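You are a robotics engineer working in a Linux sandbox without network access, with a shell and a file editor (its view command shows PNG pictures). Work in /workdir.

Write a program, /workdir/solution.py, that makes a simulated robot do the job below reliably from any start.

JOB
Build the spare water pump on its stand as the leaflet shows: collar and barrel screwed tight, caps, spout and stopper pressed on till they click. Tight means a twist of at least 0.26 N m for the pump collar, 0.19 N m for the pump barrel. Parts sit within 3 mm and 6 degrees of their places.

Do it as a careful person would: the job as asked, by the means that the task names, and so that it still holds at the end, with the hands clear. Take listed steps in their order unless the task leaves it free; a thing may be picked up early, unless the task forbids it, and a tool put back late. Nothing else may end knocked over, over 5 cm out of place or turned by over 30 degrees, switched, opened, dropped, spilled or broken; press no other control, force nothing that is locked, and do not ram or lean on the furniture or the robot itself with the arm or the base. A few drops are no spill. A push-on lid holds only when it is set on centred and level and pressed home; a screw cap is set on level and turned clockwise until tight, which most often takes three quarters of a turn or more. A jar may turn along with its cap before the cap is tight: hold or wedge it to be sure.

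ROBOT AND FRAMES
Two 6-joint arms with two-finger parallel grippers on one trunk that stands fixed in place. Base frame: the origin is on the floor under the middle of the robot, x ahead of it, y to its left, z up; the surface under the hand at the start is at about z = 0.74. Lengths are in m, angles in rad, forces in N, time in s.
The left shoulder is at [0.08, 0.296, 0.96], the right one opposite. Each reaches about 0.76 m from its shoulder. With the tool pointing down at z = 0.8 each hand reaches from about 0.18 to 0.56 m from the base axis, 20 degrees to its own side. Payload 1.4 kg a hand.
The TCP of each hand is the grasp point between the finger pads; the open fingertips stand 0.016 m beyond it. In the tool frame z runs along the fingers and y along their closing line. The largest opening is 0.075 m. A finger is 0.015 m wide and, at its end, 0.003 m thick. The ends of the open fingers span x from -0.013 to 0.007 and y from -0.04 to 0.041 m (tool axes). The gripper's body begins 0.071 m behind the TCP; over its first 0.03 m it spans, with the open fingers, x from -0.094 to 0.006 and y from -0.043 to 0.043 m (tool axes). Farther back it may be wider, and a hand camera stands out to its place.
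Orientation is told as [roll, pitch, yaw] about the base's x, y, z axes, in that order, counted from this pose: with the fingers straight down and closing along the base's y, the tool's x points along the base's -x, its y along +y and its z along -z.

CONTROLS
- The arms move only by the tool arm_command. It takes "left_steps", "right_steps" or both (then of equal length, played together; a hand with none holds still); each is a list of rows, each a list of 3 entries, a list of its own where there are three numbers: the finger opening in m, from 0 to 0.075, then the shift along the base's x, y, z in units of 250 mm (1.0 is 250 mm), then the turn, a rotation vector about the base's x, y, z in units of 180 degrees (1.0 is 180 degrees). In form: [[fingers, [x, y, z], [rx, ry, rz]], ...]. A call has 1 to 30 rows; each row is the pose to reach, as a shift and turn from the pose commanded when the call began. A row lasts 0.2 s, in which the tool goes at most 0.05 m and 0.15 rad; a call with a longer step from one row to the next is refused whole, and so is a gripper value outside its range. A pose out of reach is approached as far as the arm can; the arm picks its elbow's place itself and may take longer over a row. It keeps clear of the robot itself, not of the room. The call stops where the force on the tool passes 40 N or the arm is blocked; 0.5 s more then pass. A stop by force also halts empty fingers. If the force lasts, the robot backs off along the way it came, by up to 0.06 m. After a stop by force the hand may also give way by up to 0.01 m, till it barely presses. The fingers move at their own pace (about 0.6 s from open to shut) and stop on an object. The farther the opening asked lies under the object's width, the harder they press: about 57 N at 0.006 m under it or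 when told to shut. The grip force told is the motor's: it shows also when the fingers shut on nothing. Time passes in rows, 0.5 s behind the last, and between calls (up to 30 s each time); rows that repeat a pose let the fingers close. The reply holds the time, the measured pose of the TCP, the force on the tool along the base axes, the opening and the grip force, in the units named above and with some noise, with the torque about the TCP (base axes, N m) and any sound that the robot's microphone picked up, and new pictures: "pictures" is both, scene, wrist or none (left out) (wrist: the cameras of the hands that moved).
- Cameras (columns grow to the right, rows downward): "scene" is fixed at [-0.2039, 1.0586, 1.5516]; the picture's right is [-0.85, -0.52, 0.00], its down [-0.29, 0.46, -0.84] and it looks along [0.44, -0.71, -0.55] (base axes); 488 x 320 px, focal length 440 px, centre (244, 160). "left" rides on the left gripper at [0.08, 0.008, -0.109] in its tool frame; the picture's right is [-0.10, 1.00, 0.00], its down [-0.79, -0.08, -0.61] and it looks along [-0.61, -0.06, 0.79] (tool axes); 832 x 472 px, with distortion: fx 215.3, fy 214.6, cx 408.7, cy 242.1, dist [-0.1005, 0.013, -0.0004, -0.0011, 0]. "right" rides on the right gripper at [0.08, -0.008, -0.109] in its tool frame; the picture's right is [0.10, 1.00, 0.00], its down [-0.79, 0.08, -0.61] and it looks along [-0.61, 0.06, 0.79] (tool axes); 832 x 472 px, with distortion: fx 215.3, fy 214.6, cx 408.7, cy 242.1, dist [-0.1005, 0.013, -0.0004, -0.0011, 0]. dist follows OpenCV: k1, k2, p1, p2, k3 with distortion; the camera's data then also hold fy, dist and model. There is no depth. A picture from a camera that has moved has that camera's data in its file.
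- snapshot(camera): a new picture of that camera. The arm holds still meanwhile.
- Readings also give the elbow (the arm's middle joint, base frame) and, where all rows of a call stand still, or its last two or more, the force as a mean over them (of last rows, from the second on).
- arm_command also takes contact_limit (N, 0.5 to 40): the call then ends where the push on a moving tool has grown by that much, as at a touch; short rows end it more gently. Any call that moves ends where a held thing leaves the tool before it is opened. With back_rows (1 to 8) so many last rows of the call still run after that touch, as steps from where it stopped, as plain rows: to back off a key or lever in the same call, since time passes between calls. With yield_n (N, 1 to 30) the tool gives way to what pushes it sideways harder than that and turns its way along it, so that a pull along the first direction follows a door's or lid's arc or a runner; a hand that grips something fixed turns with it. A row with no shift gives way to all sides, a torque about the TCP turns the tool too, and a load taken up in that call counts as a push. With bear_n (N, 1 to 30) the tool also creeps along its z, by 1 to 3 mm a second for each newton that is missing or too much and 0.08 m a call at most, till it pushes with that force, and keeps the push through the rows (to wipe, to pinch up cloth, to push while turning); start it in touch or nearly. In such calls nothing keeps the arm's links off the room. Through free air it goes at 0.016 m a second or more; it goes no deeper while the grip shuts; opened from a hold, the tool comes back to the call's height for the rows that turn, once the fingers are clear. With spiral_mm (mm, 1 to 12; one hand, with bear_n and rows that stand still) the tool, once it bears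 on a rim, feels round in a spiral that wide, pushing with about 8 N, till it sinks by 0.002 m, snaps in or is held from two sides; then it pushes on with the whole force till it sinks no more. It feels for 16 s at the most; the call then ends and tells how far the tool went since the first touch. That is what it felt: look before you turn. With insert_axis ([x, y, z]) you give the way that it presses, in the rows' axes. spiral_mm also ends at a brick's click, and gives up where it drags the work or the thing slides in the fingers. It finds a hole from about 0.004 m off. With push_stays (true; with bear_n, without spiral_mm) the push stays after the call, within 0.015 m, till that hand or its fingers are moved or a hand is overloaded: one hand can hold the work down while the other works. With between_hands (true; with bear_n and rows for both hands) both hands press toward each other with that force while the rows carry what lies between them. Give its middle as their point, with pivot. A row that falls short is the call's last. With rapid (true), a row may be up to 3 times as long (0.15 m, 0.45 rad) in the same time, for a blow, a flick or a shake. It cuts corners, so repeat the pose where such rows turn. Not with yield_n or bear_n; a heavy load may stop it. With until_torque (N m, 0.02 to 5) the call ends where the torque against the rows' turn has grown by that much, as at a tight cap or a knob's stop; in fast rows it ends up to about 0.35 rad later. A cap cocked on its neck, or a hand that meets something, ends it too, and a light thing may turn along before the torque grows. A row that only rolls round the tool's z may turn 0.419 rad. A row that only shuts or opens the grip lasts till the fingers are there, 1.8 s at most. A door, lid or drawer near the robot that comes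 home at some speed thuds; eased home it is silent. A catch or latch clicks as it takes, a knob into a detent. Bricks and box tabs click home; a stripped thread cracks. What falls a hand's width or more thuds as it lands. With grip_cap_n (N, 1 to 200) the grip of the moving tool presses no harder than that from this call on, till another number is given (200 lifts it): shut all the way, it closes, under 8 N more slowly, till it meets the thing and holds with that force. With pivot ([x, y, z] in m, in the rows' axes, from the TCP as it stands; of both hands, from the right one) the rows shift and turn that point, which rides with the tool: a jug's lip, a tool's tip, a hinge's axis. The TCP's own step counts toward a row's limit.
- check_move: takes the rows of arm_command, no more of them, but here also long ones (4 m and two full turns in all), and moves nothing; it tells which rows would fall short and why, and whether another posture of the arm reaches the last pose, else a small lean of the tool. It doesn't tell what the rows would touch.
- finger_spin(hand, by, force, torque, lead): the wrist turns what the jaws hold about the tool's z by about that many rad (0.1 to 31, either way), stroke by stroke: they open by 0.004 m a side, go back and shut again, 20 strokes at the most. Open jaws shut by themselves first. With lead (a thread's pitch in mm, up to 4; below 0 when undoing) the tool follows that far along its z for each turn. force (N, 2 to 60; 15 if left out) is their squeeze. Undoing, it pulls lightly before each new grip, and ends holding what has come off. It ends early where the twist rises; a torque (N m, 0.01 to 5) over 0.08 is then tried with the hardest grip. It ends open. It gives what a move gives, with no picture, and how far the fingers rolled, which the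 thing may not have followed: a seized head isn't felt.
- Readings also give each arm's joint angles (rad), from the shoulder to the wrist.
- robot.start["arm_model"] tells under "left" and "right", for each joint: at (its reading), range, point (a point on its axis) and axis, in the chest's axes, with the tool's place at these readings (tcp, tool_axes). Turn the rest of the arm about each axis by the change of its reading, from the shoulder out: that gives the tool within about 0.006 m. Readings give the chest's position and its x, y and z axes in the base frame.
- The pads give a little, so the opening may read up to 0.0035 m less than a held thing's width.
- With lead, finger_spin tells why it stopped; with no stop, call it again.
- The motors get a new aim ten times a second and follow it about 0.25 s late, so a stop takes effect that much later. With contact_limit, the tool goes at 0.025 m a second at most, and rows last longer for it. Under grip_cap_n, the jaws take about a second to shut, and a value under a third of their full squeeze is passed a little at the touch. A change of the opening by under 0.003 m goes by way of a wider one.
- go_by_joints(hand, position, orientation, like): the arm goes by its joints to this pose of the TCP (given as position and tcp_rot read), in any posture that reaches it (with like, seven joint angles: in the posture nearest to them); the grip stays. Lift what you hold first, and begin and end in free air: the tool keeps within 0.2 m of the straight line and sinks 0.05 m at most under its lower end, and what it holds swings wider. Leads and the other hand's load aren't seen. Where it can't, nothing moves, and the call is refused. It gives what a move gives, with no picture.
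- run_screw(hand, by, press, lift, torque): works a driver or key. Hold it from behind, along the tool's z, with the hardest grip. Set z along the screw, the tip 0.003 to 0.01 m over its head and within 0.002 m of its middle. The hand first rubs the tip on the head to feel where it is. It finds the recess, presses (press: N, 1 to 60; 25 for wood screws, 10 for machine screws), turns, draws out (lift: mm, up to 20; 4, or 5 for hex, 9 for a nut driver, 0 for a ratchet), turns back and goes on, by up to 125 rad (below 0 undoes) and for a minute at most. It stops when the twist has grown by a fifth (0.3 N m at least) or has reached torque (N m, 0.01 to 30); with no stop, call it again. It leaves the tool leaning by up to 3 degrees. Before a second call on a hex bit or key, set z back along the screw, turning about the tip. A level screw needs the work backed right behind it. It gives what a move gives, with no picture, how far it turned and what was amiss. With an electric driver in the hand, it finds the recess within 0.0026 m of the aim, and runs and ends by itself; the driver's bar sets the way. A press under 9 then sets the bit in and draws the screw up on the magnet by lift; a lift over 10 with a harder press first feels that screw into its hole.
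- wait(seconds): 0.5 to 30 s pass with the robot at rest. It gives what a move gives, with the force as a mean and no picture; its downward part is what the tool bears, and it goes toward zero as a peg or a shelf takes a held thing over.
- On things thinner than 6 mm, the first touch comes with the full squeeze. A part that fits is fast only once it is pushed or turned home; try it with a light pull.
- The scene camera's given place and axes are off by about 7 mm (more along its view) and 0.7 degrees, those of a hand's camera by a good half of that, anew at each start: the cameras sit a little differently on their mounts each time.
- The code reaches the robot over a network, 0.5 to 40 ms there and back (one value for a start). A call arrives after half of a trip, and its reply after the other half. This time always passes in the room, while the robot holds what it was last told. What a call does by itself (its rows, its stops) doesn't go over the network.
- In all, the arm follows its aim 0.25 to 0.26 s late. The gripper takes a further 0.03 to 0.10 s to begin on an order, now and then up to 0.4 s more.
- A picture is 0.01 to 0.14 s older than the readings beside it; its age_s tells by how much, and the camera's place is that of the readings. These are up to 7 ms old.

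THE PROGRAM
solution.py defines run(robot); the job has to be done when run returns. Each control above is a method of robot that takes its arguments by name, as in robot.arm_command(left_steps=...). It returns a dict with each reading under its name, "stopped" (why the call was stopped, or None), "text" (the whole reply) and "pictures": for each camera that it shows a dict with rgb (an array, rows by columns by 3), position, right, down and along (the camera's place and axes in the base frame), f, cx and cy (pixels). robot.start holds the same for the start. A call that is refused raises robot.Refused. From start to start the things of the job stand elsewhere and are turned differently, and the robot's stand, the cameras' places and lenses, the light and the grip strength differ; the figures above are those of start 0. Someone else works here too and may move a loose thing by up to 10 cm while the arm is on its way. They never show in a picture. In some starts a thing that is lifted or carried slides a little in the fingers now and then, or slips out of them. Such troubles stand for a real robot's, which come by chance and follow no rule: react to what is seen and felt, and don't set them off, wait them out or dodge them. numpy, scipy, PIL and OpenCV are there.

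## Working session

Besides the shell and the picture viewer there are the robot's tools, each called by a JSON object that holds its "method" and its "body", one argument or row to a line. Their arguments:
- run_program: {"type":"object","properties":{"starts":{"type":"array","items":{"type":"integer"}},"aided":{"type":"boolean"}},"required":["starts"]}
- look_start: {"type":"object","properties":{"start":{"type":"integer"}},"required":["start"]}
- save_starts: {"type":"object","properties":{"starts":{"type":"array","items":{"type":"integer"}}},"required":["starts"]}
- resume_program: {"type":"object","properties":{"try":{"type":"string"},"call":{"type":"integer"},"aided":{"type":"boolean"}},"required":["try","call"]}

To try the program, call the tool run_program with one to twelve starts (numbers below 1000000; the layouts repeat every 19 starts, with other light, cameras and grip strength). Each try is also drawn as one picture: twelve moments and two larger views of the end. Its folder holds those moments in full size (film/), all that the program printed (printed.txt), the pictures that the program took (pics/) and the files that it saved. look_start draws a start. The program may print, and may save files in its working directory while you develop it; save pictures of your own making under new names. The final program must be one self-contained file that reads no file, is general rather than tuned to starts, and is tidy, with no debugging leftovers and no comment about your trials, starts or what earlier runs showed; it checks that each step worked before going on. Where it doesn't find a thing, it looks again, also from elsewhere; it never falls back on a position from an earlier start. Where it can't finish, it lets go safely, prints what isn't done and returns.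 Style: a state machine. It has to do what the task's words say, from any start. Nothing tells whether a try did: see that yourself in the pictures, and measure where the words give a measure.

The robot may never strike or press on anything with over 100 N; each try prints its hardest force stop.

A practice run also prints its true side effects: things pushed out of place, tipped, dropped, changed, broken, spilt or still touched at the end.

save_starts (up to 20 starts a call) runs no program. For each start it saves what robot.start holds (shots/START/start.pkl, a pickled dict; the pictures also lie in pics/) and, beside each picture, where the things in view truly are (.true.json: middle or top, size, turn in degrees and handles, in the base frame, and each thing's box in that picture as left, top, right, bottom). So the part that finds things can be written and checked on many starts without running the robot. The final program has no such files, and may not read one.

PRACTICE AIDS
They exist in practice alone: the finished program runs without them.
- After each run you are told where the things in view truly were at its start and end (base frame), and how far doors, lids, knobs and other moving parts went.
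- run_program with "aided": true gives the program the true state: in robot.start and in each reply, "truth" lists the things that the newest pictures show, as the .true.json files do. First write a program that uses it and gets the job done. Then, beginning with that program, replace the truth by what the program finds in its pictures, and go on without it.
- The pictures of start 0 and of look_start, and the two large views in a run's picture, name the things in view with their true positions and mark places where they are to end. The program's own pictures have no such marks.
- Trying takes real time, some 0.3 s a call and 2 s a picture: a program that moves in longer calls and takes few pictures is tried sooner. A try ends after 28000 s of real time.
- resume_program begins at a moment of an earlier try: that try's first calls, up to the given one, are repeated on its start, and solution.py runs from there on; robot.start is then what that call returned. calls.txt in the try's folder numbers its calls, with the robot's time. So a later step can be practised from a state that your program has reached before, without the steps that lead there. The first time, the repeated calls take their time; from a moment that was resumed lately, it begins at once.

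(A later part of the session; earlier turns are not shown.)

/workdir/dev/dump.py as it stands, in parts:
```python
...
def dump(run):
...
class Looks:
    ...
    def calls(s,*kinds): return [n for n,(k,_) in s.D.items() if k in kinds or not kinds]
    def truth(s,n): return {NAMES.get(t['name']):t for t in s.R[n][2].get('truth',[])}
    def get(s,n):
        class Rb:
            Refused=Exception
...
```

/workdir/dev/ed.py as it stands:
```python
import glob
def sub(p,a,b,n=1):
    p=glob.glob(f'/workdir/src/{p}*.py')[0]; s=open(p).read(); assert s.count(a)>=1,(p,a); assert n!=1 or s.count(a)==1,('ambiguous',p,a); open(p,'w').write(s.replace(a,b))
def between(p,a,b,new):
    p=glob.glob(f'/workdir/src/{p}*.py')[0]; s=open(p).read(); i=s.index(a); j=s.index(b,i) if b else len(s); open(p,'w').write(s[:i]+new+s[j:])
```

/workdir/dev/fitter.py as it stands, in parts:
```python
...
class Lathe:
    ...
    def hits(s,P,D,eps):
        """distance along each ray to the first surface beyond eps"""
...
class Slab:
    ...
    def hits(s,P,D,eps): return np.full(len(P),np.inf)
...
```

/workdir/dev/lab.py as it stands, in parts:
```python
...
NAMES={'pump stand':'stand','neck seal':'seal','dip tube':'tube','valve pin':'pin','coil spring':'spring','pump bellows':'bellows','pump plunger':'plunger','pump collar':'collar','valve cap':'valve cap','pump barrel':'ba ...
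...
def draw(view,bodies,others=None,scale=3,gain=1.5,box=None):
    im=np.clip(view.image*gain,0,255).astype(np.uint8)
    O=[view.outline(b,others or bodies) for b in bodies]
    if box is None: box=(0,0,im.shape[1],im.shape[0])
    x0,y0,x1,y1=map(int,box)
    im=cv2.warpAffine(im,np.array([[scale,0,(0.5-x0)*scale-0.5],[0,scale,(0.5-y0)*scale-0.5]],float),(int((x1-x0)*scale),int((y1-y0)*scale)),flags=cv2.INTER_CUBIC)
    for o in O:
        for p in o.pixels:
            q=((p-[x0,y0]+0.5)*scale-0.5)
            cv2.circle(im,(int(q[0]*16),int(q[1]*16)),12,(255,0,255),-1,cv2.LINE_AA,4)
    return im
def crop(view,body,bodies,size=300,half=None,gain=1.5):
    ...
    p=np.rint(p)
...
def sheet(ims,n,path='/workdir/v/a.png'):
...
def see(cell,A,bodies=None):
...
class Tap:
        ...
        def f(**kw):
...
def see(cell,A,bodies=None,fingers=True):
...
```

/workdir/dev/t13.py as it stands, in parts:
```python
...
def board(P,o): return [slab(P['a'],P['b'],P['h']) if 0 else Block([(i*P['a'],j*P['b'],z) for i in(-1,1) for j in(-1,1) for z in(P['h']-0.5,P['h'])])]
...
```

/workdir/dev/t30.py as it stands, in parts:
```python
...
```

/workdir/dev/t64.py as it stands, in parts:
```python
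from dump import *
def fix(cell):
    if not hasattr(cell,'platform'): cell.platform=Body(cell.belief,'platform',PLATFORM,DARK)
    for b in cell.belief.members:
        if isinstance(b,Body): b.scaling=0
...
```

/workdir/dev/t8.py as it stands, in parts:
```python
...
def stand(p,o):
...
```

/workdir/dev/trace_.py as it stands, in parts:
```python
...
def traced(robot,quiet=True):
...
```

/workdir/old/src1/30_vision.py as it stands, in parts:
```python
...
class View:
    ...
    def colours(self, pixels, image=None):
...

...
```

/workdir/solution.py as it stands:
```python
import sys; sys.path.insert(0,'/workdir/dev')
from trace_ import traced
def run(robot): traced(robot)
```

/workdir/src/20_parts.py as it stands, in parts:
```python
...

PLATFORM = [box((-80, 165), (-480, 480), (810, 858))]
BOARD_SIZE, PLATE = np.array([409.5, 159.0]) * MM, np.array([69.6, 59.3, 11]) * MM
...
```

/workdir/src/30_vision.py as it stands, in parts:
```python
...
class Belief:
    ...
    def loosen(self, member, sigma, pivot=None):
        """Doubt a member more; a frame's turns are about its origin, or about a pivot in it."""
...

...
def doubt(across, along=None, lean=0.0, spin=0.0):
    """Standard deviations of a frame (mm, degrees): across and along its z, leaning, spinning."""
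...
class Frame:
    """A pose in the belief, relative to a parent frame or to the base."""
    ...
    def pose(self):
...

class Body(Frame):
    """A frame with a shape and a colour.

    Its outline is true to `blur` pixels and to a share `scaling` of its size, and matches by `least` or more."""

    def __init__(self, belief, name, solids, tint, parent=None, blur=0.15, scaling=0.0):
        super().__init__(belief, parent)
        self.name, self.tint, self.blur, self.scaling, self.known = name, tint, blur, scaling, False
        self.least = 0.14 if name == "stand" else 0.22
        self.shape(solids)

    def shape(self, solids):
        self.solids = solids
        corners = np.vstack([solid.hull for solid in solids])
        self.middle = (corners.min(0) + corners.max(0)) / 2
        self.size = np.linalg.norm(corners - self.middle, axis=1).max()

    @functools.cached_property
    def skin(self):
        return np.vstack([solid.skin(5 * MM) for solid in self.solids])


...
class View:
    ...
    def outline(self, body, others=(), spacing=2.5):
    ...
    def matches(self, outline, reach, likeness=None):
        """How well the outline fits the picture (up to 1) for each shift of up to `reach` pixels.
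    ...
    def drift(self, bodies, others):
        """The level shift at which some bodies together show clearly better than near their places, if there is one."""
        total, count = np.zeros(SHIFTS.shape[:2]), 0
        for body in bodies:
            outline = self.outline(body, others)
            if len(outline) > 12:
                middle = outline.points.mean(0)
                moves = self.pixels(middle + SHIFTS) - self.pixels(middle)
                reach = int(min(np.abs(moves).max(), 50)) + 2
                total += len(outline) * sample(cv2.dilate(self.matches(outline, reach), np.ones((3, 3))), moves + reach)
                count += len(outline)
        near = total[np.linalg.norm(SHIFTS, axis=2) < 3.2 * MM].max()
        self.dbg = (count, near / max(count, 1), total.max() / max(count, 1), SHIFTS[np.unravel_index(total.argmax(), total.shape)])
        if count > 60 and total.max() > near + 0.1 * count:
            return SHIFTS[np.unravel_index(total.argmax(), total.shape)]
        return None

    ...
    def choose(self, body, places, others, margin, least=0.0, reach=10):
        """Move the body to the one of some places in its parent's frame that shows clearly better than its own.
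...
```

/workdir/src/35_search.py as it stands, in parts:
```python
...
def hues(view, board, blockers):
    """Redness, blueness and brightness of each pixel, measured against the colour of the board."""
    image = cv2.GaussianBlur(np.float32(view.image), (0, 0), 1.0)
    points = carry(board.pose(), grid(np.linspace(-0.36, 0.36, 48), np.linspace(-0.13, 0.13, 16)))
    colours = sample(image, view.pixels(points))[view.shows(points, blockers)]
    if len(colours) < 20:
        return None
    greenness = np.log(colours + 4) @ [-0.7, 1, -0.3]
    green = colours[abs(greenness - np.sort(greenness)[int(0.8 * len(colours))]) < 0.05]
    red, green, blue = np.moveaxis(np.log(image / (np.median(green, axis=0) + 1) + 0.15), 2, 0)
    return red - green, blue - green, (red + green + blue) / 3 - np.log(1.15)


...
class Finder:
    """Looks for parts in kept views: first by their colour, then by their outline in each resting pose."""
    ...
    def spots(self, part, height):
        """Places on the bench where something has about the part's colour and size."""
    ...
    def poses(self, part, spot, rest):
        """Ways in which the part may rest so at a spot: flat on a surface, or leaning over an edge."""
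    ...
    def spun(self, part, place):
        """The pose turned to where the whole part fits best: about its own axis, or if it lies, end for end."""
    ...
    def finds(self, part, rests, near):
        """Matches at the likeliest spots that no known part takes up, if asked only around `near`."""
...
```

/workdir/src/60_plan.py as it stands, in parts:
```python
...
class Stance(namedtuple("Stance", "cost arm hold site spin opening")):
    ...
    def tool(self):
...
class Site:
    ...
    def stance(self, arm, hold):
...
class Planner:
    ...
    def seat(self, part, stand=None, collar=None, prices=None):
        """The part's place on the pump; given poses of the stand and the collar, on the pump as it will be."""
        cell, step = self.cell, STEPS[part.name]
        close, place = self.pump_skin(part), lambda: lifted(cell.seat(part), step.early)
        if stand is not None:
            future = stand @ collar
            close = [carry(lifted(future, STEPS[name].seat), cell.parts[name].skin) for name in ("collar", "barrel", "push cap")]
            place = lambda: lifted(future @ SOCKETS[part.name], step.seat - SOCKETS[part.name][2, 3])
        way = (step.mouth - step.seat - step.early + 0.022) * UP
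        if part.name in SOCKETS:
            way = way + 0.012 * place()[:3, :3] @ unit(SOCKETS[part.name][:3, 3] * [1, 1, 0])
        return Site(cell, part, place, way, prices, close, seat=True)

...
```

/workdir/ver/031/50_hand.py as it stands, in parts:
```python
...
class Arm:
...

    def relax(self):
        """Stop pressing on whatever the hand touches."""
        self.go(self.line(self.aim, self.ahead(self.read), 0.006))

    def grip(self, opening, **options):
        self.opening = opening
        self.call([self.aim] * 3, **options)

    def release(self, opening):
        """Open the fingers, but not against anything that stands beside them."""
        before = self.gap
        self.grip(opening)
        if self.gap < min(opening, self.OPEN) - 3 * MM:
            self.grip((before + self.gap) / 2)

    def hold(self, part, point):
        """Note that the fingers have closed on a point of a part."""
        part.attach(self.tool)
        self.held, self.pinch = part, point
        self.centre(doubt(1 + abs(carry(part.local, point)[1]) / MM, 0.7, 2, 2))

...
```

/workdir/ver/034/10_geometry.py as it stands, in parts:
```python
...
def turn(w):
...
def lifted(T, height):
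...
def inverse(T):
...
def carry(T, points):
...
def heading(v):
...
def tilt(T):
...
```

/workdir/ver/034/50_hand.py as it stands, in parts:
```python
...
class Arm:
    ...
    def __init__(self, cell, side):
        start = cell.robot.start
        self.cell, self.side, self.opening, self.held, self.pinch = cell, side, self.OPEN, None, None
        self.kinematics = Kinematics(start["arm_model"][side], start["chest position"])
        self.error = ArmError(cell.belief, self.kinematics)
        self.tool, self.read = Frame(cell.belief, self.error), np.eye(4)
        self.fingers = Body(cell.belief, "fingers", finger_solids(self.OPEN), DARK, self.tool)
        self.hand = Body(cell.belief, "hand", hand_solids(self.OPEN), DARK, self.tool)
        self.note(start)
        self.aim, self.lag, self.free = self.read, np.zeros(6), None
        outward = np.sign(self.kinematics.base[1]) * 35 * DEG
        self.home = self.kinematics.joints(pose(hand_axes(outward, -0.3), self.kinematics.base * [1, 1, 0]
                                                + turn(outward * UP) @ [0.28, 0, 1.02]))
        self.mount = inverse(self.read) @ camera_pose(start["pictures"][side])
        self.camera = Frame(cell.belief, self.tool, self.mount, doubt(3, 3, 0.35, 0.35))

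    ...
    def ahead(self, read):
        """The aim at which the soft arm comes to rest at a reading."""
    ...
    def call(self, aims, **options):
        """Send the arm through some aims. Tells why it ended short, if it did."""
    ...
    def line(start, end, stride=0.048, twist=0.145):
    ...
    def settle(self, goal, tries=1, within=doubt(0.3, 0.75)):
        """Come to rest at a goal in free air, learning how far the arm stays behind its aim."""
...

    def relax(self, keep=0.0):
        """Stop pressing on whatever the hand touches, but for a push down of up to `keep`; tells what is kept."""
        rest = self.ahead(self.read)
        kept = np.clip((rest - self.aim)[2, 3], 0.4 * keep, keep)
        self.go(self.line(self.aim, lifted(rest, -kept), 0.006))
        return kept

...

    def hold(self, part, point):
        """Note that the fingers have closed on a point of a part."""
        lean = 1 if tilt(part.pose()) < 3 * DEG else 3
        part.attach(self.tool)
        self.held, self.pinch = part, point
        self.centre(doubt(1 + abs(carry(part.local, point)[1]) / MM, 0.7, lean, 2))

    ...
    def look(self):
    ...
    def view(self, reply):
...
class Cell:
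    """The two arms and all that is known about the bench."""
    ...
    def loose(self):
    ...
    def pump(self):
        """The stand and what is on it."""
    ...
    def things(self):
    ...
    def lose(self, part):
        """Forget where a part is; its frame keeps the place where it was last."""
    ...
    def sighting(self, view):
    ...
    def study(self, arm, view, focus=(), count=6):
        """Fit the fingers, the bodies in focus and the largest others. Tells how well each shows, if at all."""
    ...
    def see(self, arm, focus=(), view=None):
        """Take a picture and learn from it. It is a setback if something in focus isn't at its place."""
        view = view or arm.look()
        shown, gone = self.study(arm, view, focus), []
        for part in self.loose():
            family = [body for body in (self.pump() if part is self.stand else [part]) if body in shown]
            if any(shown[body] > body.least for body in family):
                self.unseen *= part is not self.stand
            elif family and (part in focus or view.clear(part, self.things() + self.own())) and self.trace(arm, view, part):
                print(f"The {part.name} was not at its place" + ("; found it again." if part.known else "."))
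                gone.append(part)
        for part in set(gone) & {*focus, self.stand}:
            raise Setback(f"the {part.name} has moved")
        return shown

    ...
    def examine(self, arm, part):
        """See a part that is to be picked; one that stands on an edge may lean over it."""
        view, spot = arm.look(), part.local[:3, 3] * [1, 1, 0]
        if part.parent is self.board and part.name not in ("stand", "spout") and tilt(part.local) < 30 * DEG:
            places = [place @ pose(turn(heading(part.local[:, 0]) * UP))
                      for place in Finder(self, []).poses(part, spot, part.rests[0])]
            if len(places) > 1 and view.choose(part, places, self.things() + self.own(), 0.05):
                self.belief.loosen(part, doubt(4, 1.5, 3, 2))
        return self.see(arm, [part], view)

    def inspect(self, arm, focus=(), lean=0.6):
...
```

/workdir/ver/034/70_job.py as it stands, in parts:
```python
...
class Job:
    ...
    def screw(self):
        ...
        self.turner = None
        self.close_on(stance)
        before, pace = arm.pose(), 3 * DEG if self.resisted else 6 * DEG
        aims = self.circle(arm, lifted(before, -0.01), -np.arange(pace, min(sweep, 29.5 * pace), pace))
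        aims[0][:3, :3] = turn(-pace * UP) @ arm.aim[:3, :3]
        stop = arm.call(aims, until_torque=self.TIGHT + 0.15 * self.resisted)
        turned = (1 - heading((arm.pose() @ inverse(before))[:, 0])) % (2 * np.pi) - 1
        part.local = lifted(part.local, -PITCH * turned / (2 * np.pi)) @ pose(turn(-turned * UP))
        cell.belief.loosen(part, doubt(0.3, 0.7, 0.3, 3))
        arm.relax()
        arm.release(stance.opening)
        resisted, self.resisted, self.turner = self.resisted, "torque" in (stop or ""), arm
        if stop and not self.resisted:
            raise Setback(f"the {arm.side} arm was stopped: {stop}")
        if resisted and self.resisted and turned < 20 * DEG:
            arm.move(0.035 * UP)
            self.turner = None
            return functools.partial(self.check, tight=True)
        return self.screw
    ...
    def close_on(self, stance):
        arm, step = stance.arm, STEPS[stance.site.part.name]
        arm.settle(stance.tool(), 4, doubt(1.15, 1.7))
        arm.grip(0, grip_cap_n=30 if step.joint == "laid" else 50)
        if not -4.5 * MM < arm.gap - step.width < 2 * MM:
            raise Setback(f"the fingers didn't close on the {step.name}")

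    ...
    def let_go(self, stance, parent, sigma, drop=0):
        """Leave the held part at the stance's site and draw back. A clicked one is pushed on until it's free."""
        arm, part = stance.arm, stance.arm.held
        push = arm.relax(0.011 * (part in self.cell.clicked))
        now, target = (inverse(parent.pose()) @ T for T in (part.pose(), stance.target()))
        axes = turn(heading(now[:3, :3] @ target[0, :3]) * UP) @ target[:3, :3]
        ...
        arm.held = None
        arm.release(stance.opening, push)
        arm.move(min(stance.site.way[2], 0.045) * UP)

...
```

```bash
cd /workdir/dev; cat > t65.py <<'E'
from t64 import *
ims=[]
for run,n in (('033_start27',46),('033_start27',59),('033_start33',59),('034_start41',42)):
    L=Looks(run); row=[]
    for mode in (0,1):
        cell,arm,a=L.get(n); fix(cell); view=arm.look(); B=cell.things()+cell.own(); s=cell.stand
        if mode:
            view.drift(cell.pump(),B); d=view.dbg[3]
            s.local=inverse(cell.board.pose())@pose(t=d)@s.pose(); cell.belief.loosen(s,doubt(3+500*np.linalg.norm(d),0,0,4))
        r=cell.study(arm,view,a[0]); print(run,n,mode,round(float(r[s]),2),(1000*s.local[:3,3]).round(1),round(heading(s.local[:,0])/DEG,1))
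        ims.append(crop(view,s,B,300,gain=2))
sheet(ims[::2]+ims[1::2],4)
E
python t65.py
```

```text
033_start27 46 0 0.3 [37.6 45.4  0.1] 164.9
033_start27 46 1 0.45 [37.1 44.8  0.1] 163.7
033_start27 59 0 0.37 [37.4 44.7  0.1] 165.4
033_start27 59 1 0.36 [34.9 44.7 -0. ] 168.2
033_start33 59 0 0.54 [110.9 -63.5  -0.1] 106.4
033_start33 59 1 0.38 [112.7 -62.7  -0.1] 106.4
034_start41 42 0 0.37 [-10.9   0.5  -0. ] -178.1
034_start41 42 1 0.35 [-11.8  -0.4  -0.1] -176.6
```

View /workdir/v/a.png

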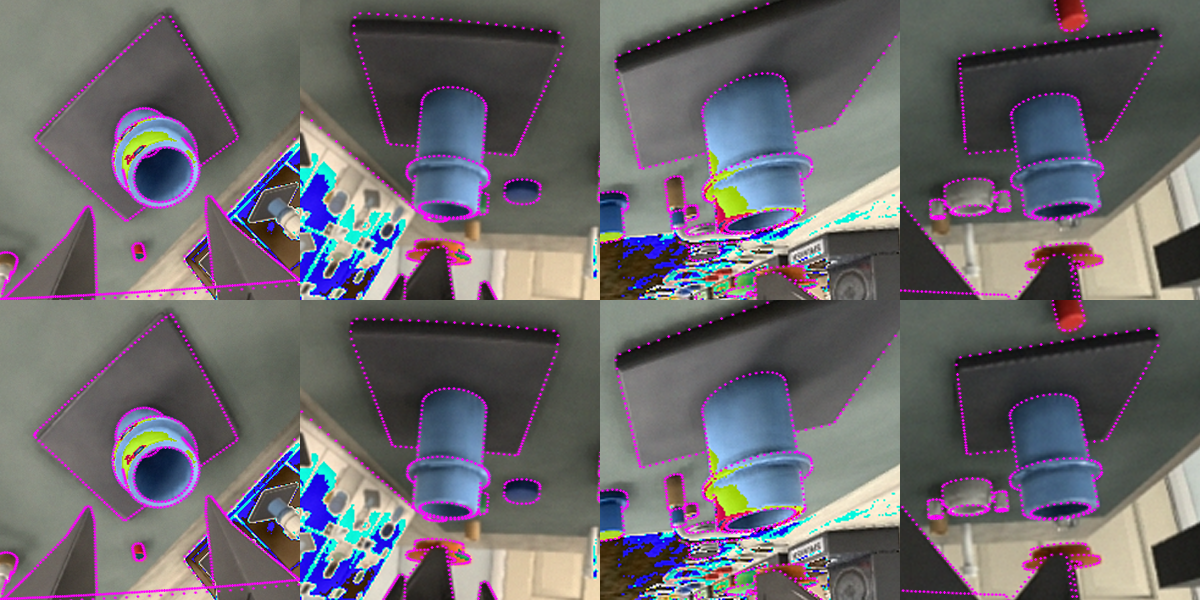

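```bash
cd /workdir/dev; python - <<'E'
from ed import *
sub('30','''        self.dbg = (count, near / max(count, 1), total.max() / max(count, 1), SHIFTS[np.unravel_index(total.argmax(), total.shape)])
        if count > 60 and total.max() > near + 0.1 * count:''','''        if count > 100 and total.max() > near + 0.08 * count:''')
sub('50','''        shown, gone = self.study(arm, view, focus), []
        for part in self.loose():
''','''        shown, gone = self.study(arm, view, focus), []
        drift = view.drift(self.pump(), self.things() + self.own()) if set(focus) & set(self.pump()) else None
        if drift is not None:
            print("The stand has shifted.")
            self.stand.local = pose(t=drift @ self.board.pose()[:3, :3]) @ self.stand.local
            self.belief.loosen(self.stand, doubt(2 + 0.4 * np.linalg.norm(drift) / MM, 0, 0, 3))
            shown = self.study(arm, view, focus)
        for part in self.loose():
''')
E
cat > t66.py <<'E'
from t64 import *
import lab
res=[]
for run in sys.argv[1:]:
    L=Looks(run)
    for n in L.calls():
        row=[]
        for inj in (0,0.009)[:1+(n%2)]:
            cell,arm,a=L.get(n); fix(cell); foc=a[0] if a else ()
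            foc=list(foc) if isinstance(foc,(list,tuple)) else [foc]
            if not set(foc)&set(cell.pump()): break
            ang=n*2.4; hits=[]; lab.print=lambda *x: hits.append(x[0])
            if inj: cell.stand.local=pose(t=inj*np.array([np.cos(ang),np.sin(ang),0]))@cell.stand.local@pose(turn(4*DEG*UP))
            try: cell.see(arm,foc)
            except Setback: hits.append('X')
            row.append((inverse(arm.pose())@cell.stand.pose(),hits))
        if row: res.append((run[-2:],n,len(cell.pump()),row))
pickle.dump(res,open('/tmp/t66_%s.pkl'%sys.argv[1],'wb'))
E
rm -f /tmp/t66_*; (python t66.py 034_start47 034_start39 033_start33 & python t66.py 034_start50 034_start52 033_start27  ; wait)
python - <<'E'
import glob,pickle,numpy as np
R=sum((pickle.load(open(f,'rb')) for f in glob.glob('/tmp/t66_*')),[])
print(len(R),[(r[0],r[1],r[2],r[3][0][1]) for r in R if r[3][0][1]])
E=[(r[2],1000*np.linalg.norm((r[3][0][0]-r[3][1][0])[:3,3]),len(r[3][1][1])) for r in R if len(r[3])>1]; E=np.array(E)
for lo,hi in((1,2),(3,6),(7,13)):
    s=E[(E[:,0]>=lo)&(E[:,0]<=hi)]; print(lo,hi,len(s),'hit',(s[:,2]>0).mean().round(2),np.percentile(s[:,1],[50,75,90,97]).round(1))
E
```

```text
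661 [('50', 495, 10, ['The stand has shifted.'])]
1 2 48 hit 0.67 [0.4 6.2 9.  9.2]
3 6 116 hit 0.92 [0.2 0.5 1.  9. ]
7 13 160 hit 0.88 [0.3 0.7 7.8 8.9]
```

```bash
cd /workdir/dev; python - <<'E'
from ed import *
sub('50','''        """See a part that is to be picked; one that stands on an edge may lean over it."""
        view, spot = arm.look(), part.local[:3, 3] * [1, 1, 0]
        if part.parent is self.board and part.name not in ("stand", "spout") and tilt(part.local) < 30 * DEG:
            places = [place @ pose(turn(heading(part.local[:, 0]) * UP))
                      for place in Finder(self, []).poses(part, spot, part.rests[0])]
            if len(places) > 1 and view.choose(part, places, self.things() + self.own(), 0.05):
                self.belief.loosen(part, doubt(4, 1.5, 3, 2))
        return self.see(arm, [part], view)
''','''        """See a part that is to be picked. On an edge it may lean; if it shows poorly, it may be elsewhere."""
        view, spot, blockers = arm.look(), part.local[:3, 3] * [1, 1, 0], self.things() + self.own()
        free = part.parent is self.board and part is not self.stand
        if free and part.name != "spout" and tilt(part.local) < 30 * DEG:
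            places = [place @ pose(turn(heading(part.local[:, 0]) * UP))
                      for place in Finder(self, []).poses(part, spot, part.rests[0])]
            if len(places) > 1 and view.choose(part, places, blockers, 0.05):
                self.belief.loosen(part, doubt(4, 1.5, 3, 2))
        if self.see(arm, [part], view).get(part, 0) < 0.5 and free:
            finder, part.known = Finder(self, self.sighting(view)), False
            places = [finder.spun(part, find.place) for find in finder.finds(part, part.rests, spot) if find.score > 0.45]
            part.known = True
            if view.choose(part, places, blockers, 0.15, reach=4):
                part.put(self.board, part.local, doubt(4, 1.5, 3, 5))
                self.see(arm, [part], view)
''')
sub('70','''        cell.belief.loosen(part, doubt(0.3, 0.7, 0.3, 3))
''','''        cell.belief.loosen(part, doubt(0.3, 0.7, 0.3, 3))
        cell.belief.loosen(cell.stand, doubt(1.5, 0, 0, 1.5) * bool(stop))
''')
sub('70','''        if part.name in SOCKETS:
            cell.belief.loosen(cell.parts[step.host], doubt(0.3, 0.2, 0.2, 1.5))
''','''        cell.belief.loosen(cell.parts[step.host], doubt(0.3, 0.2, 0.2, 1.5) * (part.name in SOCKETS))
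        cell.belief.loosen(cell.stand, doubt(1.5, 0, 0, 1.5) * (self.misfits > 1))
''')
sub('70','''        if not -4.5 * MM < arm.gap - step.width < 2 * MM:
            raise''','''        if arm.gap < 0.3 * step.width and part.parent is self.cell.board:
            self.cell.lose(part)
        if not -4.5 * MM < arm.gap - step.width < 2 * MM:
            raise''')
sub('70','''        arm, step = stance.arm, STEPS[stance.site.part.name]
        arm.settle(stance.tool(), 4''','''        arm, part, step = stance.arm, stance.site.part, STEPS[stance.site.part.name]
        arm.settle(stance.tool(), 4''')
E
cat > t67.py <<'E'
from t64 import *
import lab
out={}
for run in sys.argv[1:]:
    L=Looks(run)
    for n in L.calls('examine'):
        cell,arm,a=L.get(n); fix(cell); p=a[0]; before=p.local; g=Cell.see; sc=[]; t=time.time()
        def see(self,*a): r=g(self,*a); sc.append(round(float(r.get(p,0)),2)); return r
        Cell.see=see
        try: cell.examine(arm,p)
        except Setback as e: sc.append(str(e))
        Cell.see=g
        if len(sc)>1 or not isinstance(sc[0],float) or sc[0]<0.5:
            T=L.truth(n).get(p.name,{})
            print(run[-2:],n,p.name,sc,'%.0fs'%(time.time()-t),*(['moved',(1000*(p.local-before)[:3,3]).round(),'tilt',round(tilt(p.local)/DEG),T.get('tilt')] if len(sc)>1 else []),end='; ',flush=True)
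E
(python t67.py 034_start{47,39,40,41,42} 033_start{20,23,24,26,27} > /tmp/a.txt 2>&1 & python t67.py 034_start{50,51,52} 033_start{28,30,32,33,35,36,37} > /tmp/b.txt 2>&1 ; wait); cat /tmp/a.txt; echo; cat /tmp/b.txt
```

```text
47 16 stand [0.43] 0s; 47 18 stand [0.43] 0s; The tube was not at its place; found it again.
47 162 tube [0.37] 0s; 47 172 tube [0.47] 0s; The tube was not at its place.
47 184 tube ['the tube has moved'] 0s; 47 726 stopper [0.0] 0s; 39 501 push cap [0.42] 0s; 40 16 seal [0.0] 0s; 41 16 stand [0.44] 0s; 41 18 stand [0.46] 0s; The pin was not at its place; found it again.
41 191 pin ['the pin has moved'] 0s; The pin was not at its place; found it again.
41 195 pin ['the pin has moved'] 0s; 41 199 pin [0.33, 0.85] 0s moved [4. 7. 6.] tilt 91 90; 42 16 stand [0.45] 0s; 42 505 stopper [0.0] 0s; 20 192 valve cap [0.0] 0s; 23 486 stopper [0.0] 0s; 23 512 stopper [0.0] 0s; 23 538 stopper [0.0] 0s; The seal was not at its place; found it again.
24 16 seal ['the seal has moved'] 0s; The seal was not at its place; found it again.
24 19 seal ['the seal has moved'] 0s; 27 33 stand [0.45] 0s; 
51 211 valve cap [0.45] 0s; 52 308 spring [0.44] 0s; 28 35 stand [0.44] 0s; The collar was not at its place; found it again.
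28 80 collar ['the collar has moved'] 1s; 30 186 valve cap [0.49] 0s; The tube was not at its place; found it again.
33 191 tube ['the tube has moved'] 0s; 33 324 spring [0.49] 0s; The bellows was not at its place; found it again.
35 279 bellows ['the bellows has moved'] 0s; 36 16 stand [0.48] 0s; 36 18 stand [0.48] 0s; 37 238 valve cap [0.49] 0s; 37 306 bellows [0.36] 0s; 37 479 push cap [0.39] 0s; 
```

```bash
cd /workdir/dev; sed -i 's/im=np.clip(view.image\*gain,0,255)/im=np.clip(view.image*float(gain),0,255)/' lab.py; cat > t68.py <<'E'
from t64 import *
ims=[]
for run,n in (('034_start47',162),('034_start47',172),('034_start42',505),('033_start23',486),('034_start40',16),('033_start20',192),('033_start37',306),('033_start37',479)):
    L=Looks(run); cell,arm,a=L.get(n); fix(cell); p=a[0]; view=arm.look(); B=cell.things()+cell.own()
    r=cell.study(arm,view,[p]); o=view.outline(p,B); T=L.truth(n).get(p.name,{})
    print(run[-2:],n,p.name,r.get(p),len(o),o.total,p.parent.name,(carry(p.pose(),p.middle)).round(3),T.get('centre'),T.get('tilt'),'pitch',round(np.degrees(np.arccos(-arm.pose()[2,2]))))
    if n==162:
        p.known=False; F=Finder(cell,cell.sighting(view)); print([(round(f.score,2),(cell.board.pose()@f.place)[:3,3].round(3)) for f in F.finds(p,p.rests,p.local[:3,3])]); p.known=True
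    ims.append(crop(view,p,B,300,half=90,gain=1.5))
sheet(ims,4)
E
python t68.py
```

```text
47 162 tube 0.373633 146 146 board [0.614 0.51  0.782] [0.592, 0.503, 0.791] 0 pitch 36
[]
47 172 tube 0.47224295 152 152 board [0.614 0.51  0.782] [0.592, 0.503, 0.791] 0 pitch 44
42 505 stopper None 0 33 board [ 0.191 -0.187  0.761] None None pitch 1
23 486 stopper None 0 36 board [ 0.192 -0.187  0.761] None None pitch 1
40 16 seal None 11 125 board [ 0.184 -0.003  0.754] [0.195, -0.007, 0.754] 0 pitch 15
20 192 valve cap None 10 75 board [0.185 0.453 0.76 ] [0.205, 0.454, 0.76] 0 pitch 14
37 306 bellows 0.36056015 171 171 board [ 0.512 -0.399  0.76 ] [0.51, -0.396, 0.76] 90 pitch 42
37 479 push cap 0.3931149 63 71 board [0.234 0.02  0.757] [0.232, 0.021, 0.758] 0 pitch 14
```

View /workdir/v/a.png

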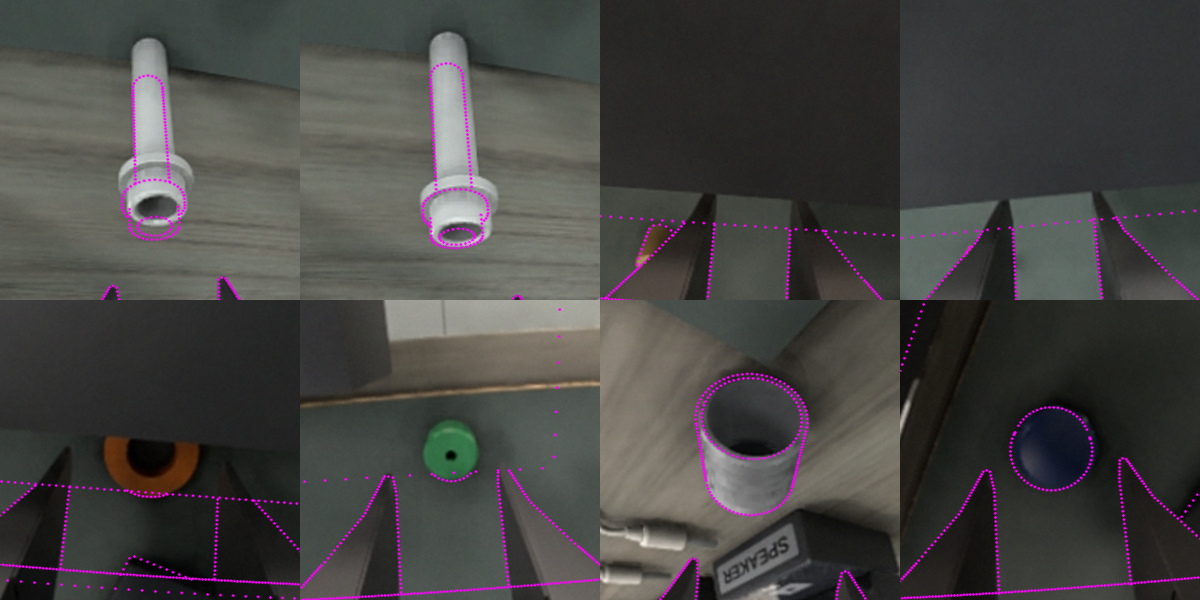

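```bash
cd /workdir/dev; python - <<'E'
from ed import *
sub('35','''    """Redness, blueness and brightness of each pixel, measured against the colour of the board."""''','''    """Redness, blueness and brightness of each pixel, against the colour of the board as this camera last saw it."""''')
between('35','''    if len(colours) < 20:
        return None''','''    return red - green, blue - green''','''    if len(colours) >= 20:
        greenness = np.log(colours + 4) @ [-0.7, 1, -0.3]
        typical = abs(greenness - np.sort(greenness)[int(0.8 * len(colours))]) < 0.05
        view.camera.board_colour = np.median(colours[typical], axis=0)
    if view.camera.board_colour is None:
        return None
    red, green, blue = np.moveaxis(np.log(image / (view.camera.board_colour + 1) + 0.15), 2, 0)
''')
sub('30','''class Body(Frame):''','''class Camera(Frame):
    """The frame of a hand's camera."""

    board_colour = None


class Body(Frame):''')
sub('50','self.camera = Frame(cell.belief, self.tool, self.mount','self.camera = Camera(cell.belief, self.tool, self.mount')
s=open('t64.py').read().replace("def fix(cell):\n","def fix(cell):\n    for a in cell.arms: a.camera.__class__=Camera\n"); open('t64.py','w').write(s)
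E
cat > t69.py <<'E'
from t64 import *
L=Looks('034_start47'); cell,arm,a=L.get(162); fix(cell); p=a[0]
n=max(k for k in L.calls() if k<162 and L.get(k)[1].side==arm.side); c2,a2,_=L.get(n); fix(c2); c2.sighting(a2.look()); arm.camera.board_colour=a2.camera.board_colour
cell.examine(arm,p); print(carry(p.pose(),p.middle),L.truth(162)['tube']['centre'])
ims=[]
for run,n in (('033_start20',192),('034_start40',16)):
    L=Looks(run); cell,arm,a=L.get(n); fix(cell); view=arm.look(); cell.study(arm,view,a[:1])
    ims.append(draw(view,[cell.platform],scale=0.85,gain=2)); print(view.camera.place(),L.R[n][2]['pictures'][arm.side]['position'],cell.board.place(),L.truth(n).get('board',{}).get('centre'))
sheet(ims,2)
E
python t69.py
```

```text
[0.6142 0.5097 0.7818] [0.592, 0.503, 0.791]
[0.1362 0.4558 0.9444] [0.1439 0.4705 0.933 ] [0.3203 0.1573 0.749 ] [0.338, 0.158, 0.759]
[ 0.1334 -0.0105  0.9341] [ 0.1349 -0.0166  0.9229] [0.3199 0.0872 0.7491] [0.33, 0.084, 0.759]
```

View /workdir/v/a.png

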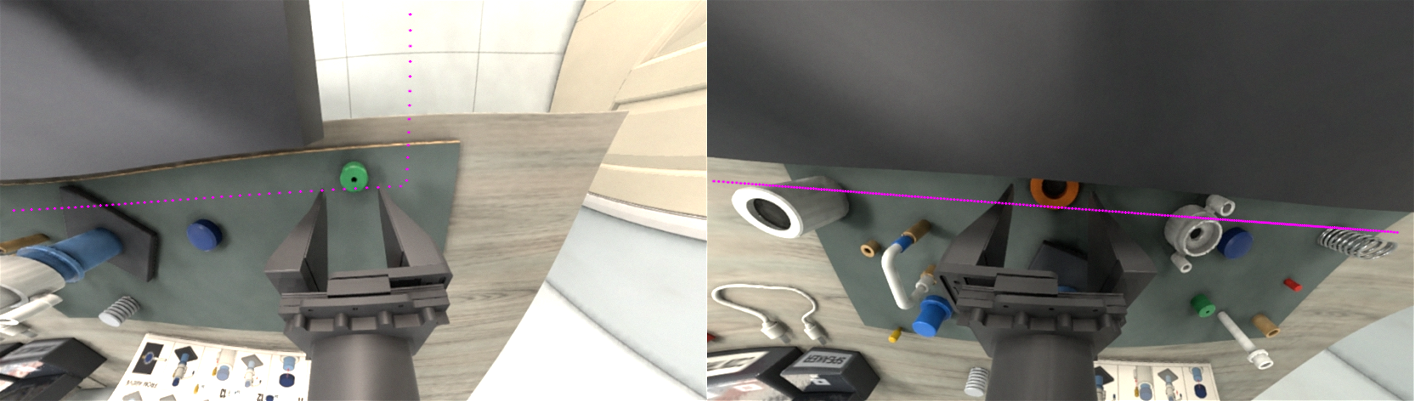

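```bash
cd /workdir/dev; python - <<'E'
from ed import *
sub('20','box((-80, 165), (-480, 480), (810, 858))','box((-80, 157), (-440, 440), (810, 858))')
E
cat > t69.py <<'E'
from t64 import *
L=Looks('034_start47'); cell,arm,a=L.get(162); fix(cell); p=a[0]
for n in sorted((k for k in L.calls() if k<162),reverse=True):
    c2,a2,_=L.get(n); fix(c2)
    if a2.side==arm.side and c2.sighting(a2.look()): break
arm.camera.board_colour=a2.camera.board_colour; print(n,arm.camera.board_colour)
view=arm.look(); cell.see(arm,[p],view); B=cell.things()+cell.own()
p.known=False; S=cell.sighting(view); F=Finder(cell,S); print(len(S), p.local[:3,3], inverse(cell.board.pose())@[0.592,0.503,0.749,1])
print(F.spots(p,0.04))
for f in F.finds(p,p.rests,p.local[:3,3]):
    q=copy.copy(p); q.local=f.place; print(round(f.score,2),f.place[:3,3].round(3),round(tilt(f.place)/DEG),view.matches(view.outline(q,B),4).max(),view.matches(view.outline(q,B),10).max())
print(view.matches(view.outline(p,B),4).max())
E
python t69.py
```

```text
159 [45.6849 52.5294 50.0792]
1 [-0.3059  0.1793 -0.009 ] [-0.2994  0.157  -0.      1.    ]
[[ 0.095  0.285  0.   ]
 [ 0.12   0.3    0.   ]
 [ 0.015  0.225  0.   ]
 [-0.085  0.165  0.   ]
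 [-0.03   0.195  0.   ]
 [-0.31   0.19   0.   ]
 [-0.06   0.18   0.   ]
 [-0.165  0.175  0.   ]
 [-0.53   0.075  0.   ]
 [-0.525  0.3    0.   ]
 [-0.53   0.21   0.   ]
 [-0.385  0.3    0.   ]]
0.44 [-0.304  0.164 -0.009] 0 0.68531615 0.68531615
0.07 [-0.153  0.192 -0.009] 0 0.1539893 0.1539893
0.15 [-0.31   0.273 -0.001] 85 0.37352115 0.39720187
0.13 [-0.313  0.201 -0.001] 85 0.48876503 0.69682336
-0.05 [-0.401  0.085 -0.001] 85 0.0511939 0.05734423
0.33 [-0.3    0.142  0.074] 180 0.2520313 0.35323843
0.04 [-0.174  0.169  0.074] 180 0.10865481 0.11471383
0.39842865
```

```bash
cd /workdir/dev; python - <<'E'
from ed import *
sub('50','if find.score > 0.45]','if find.score > 0.33]')
between('50','    def relax(self','    def hold(self','''    def relax(self):
        """Stop pressing on whatever the hand touches."""
        self.go(self.line(self.aim, self.ahead(self.read), 0.006))

    def grip(self, opening, **options):
        self.opening = opening
        self.call([self.aim] * 3, **options)

    def release(self, opening):
        """Open the fingers, but not against anything beside them. A light push down lasts until they let go."""
        before, rest = self.gap, self.ahead(self.read)
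        excess = (rest - self.aim)[2, 3] - 0.013
        if excess > 0.005:
            self.go(self.line(self.aim, lifted(self.aim, excess), 0.006))
        self.opening = opening
        self.go([rest] * 3)
        if self.gap < min(opening, self.OPEN) - 3 * MM:
            self.grip((before + self.gap) / 2)

''')
sub('70','''        push = arm.relax(0.011 * (part in self.cell.clicked))
''','''        if part not in self.cell.clicked:
            arm.relax()
''')
sub('70','arm.release(stance.opening, push)','arm.release(stance.opening)')
E
grep -n "relax\|\.grip(" ../src/*; cat dry.py | head -60
```

```text
../src/50_hand.py:149:    def relax(self):
../src/50_hand.py:166:            self.grip((before + self.gap) / 2)
../src/70_job.py:207:        arm.relax()
../src/70_job.py:248:                arm.relax()
../src/70_job.py:332:        arm.grip(0, grip_cap_n=30 if step.joint == "laid" else 50)
../src/70_job.py:348:            arm.relax()
from t30 import *
class Sim:
    class Refused(Exception): pass
    def __init__(s,start): s.start=start; s.n=0; s.rows=0; s.pics=0; s.turned=Counter()
    def arm_command(s,**kw):
        side='left' if 'left_steps' in kw else 'right'; rows=kw[side+'_steps']; cell=s.job.cell; arm=cell.arms[side=='right']; s.n+=1; s.rows+=len(rows)
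        assert 1<=len(rows)<=30
        prev=arm.aim; text=''; stopped=None
        for f,t,r in rows:
            T=pose(turn(np.array(r)*np.pi)@arm.aim[:3,:3],arm.aim[:3,3]+np.array(t)*0.25)
            assert np.linalg.norm((T-prev)[:3,3])<0.05 and np.linalg.norm(rotvec(T[:3,:3]@prev[:3,:3].T))<0.15
            if arm.kinematics.room(arm.kinematics.joints(T))<-0.03: text='out of reach'; print('   OOR',arm.kinematics.joints(T)); T=prev; break
            if 'until_torque' in kw:
                p=s.job.todo[0]
                if s.turned[p]>4*np.pi: stopped='torque'; T=prev; break
                s.turned[p]+=np.linalg.norm(rotvec(T[:3,:3]@prev[:3,:3].T))
            prev=T
        if arm.held:
            p=arm.held; st=STEPS[p.name]
            if p is not cell.stand:
                true=arm.error.correct(T)[0]@arm.tool.local@p.local; D=inverse(cell.seat(p))@true
                if np.hypot(*D[:2,3])<0.005 and D[2,3]<st.early:
                    T=lifted(T,st.early-D[2,3]); text+='snap' if st.joint=='pressed' else ''
        R=T[:3,:3]@np.diag([-1.,1,-1]); rpy=[np.arctan2(R[2,1],R[2,2]),-np.arcsin(R[2,0]),np.arctan2(R[1,0],R[0,0])]
        gap=f if f>0 else STEPS[s.target.name].width-0.001
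        return {**cell.readings,side+'_position':T[:3,3],side+'_tcp_rot':rpy,side+'_finger_gap':gap,'text':text,'stopped':stopped}
def dry(n):
    cell=quick(n,Sim); R=cell.robot
    for a in cell.arms:
        T=a.read; Q=T[:3,:3]@np.diag([-1.,1,-1]); cell.readings[a.side+'_position']=T[:3,3]; cell.readings[a.side+'_tcp_rot']=[np.arctan2(Q[2,1],Q[2,2]),-np.arcsin(Q[2,0]),np.arctan2(Q[1,0],Q[0,0])]
    cell.belief.spread*=0; cell.belief.spread+=np.eye(len(cell.belief.spread))*1e-12
    job=Job.__new__(Job); Cell_=Cell; globals_=Job.__init__.__globals__; globals_['Cell']=lambda r:cell; job.__init__(R); globals_['Cell']=Cell_; R.job=job
    def see(arm,focus=(),view=None): R.pics+=1; return {b:0.8 for b in focus}
    cell.see=see; cell.inspect=lambda a,f=(),l=0:see(a,f); cell.find_spin=cell.examine=lambda a,p:see(a,[p]); job.survey=job.plan; job.PATIENCE=5; log=[]
    co=job.close_on
    def close_on(st): R.target=st.site.part; co(st)
    job.close_on=close_on
    def wrapd(name,f):
        g=getattr(job,name)
        def h(*a,**k): f(*a,**k); return g(*a,**k)
        setattr(job,name,h)
    wrapd('take',lambda st:log.append('%s:%s%d/%d(%.1f)'%(st.site.part.name[:5],st.arm.side[0].upper(),pitch(st.hold),(st.opening-STEPS[st.site.part.name].width)*1000+.5,st.cost)))
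    wrapd('set_down',lambda:log.append('v'))
    wrapd('fit',lambda:log.append('>%.1f'%job.leg.end.cost))
    wrapd('slide',lambda:log.append('SLIDE%.0f'%(1000*np.linalg.norm(job.leg.end.target()[:3,3]-cell.stand.place()))))
    lo=job.planner.lookouts
    def lookout(arm,p,av,e):
        return lo(arm,p,av)
    wa=job.watch
    def watch(arm,p,av,e): wa(arm,p,av,e); d=arm.camera.place()-p; log.append('o%d/%d'%(100*np.linalg.norm(d),abs(wrap(heading(d)-heading(e-p)))/DEG))
    job.watch=watch
    globals_['print']=lambda *a: None if 'in place' in str(a[0]) else log.append(' '.join(map(str,a)))
    t=time.time(); job.run(); del globals_['print']
    print(n,' '.join(log),'| strokes',[job.strokes[cell.parts[k]] for k in('collar','barrel')],'calls',R.n,'rows',R.rows,'pics',R.pics,'t %.0f'%(time.time()-t),flush=True)
if __name__=='__main__':
    for n in map(int,sys.argv[1:]): dry(n)
```

```bash
cd /workdir/dev; cat > traced.sh <<'E'
#!/bin/bash
# self-contained program with the tracing tap appended
cd /workdir; { cat src/*.py; echo; echo "import sys,time,pickle"; grep '^NAMES=' dev/lab.py; tail -n +2 dev/trace_.py; echo "def run(robot): traced(robot)"; } > solution.py
python -c "import solution"; mkdir -p ver/$1; cp src/*.py ver/$1/
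E
chmod +x traced.sh; (python dry.py 3 > /tmp/a.txt 2>&1 & python dry.py 9 > /tmp/b.txt 2>&1; wait); cat /tmp/a.txt /tmp/b.txt; ./traced.sh 035; tail -3 ../solution.py | cut -c1-100
```

```text
3 SLIDE155 stand:L12/18(0.2) seal:L0/18(0.1) >0.0 o33/129 colla:L0/18(0.1) >0.7 o33/126 tube:L12/18(0.1) >0.6 o27/112 pin:R12/18(0.2) >0.0 o27/105 valve:L44/12(1.0) >0.0 o22/111 sprin:L12/18(0.2) >0.0 o26/112 bello:R12/18(0.1) >0.0 o27/75 plung:R12/18(0.1) >0.0 o27/75 barre:R24/18(0.5) >0.0 o27/90 push :R12/18(0.2) >0.0 o27/90 spout:R36/18(0.6) >0.0 o27/104 stopp:R12/18(0.2) >1.7 o27/121 The pump is built. | strokes [6, 6] calls 300 rows 3641 pics 112 t 123
9 SLIDE39 stand:L12/18(0.1) seal:L24/18(0.4) >0.0 o33/93 colla:L0/18(0.1) >0.8 o27/110 tube:L36/18(0.6) >0.5 o33/93 pin:L12/18(0.1) >0.0 o27/94 valve:L0/18(0.2) >0.0 o27/125 sprin:L12/18(0.3) >0.0 o27/94 bello:L36/18(0.6) >0.0 o27/93 plung:R52/18(1.0) >0.0 o22/108 barre:L36/18(0.6) >0.0 o27/93 push :L12/18(0.2) >0.0 o27/94 spout:L36/18(0.7) >0.1 o27/92 stopp:L12/18(0.2) >1.8 o27/109 The pump is built. | strokes [6, 6] calls 290 rows 3487 pics 112 t 69
    for b in brief: out+=b if len(b)==1 else ' '+b+(' ' if b[0]!='<' else '')
    print(out.replace('  ',' '),'calls',tap.n,'cpu %.0f mem %d'%(time.process_time(),resource.getrus
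def run(robot): traced(robot)
```

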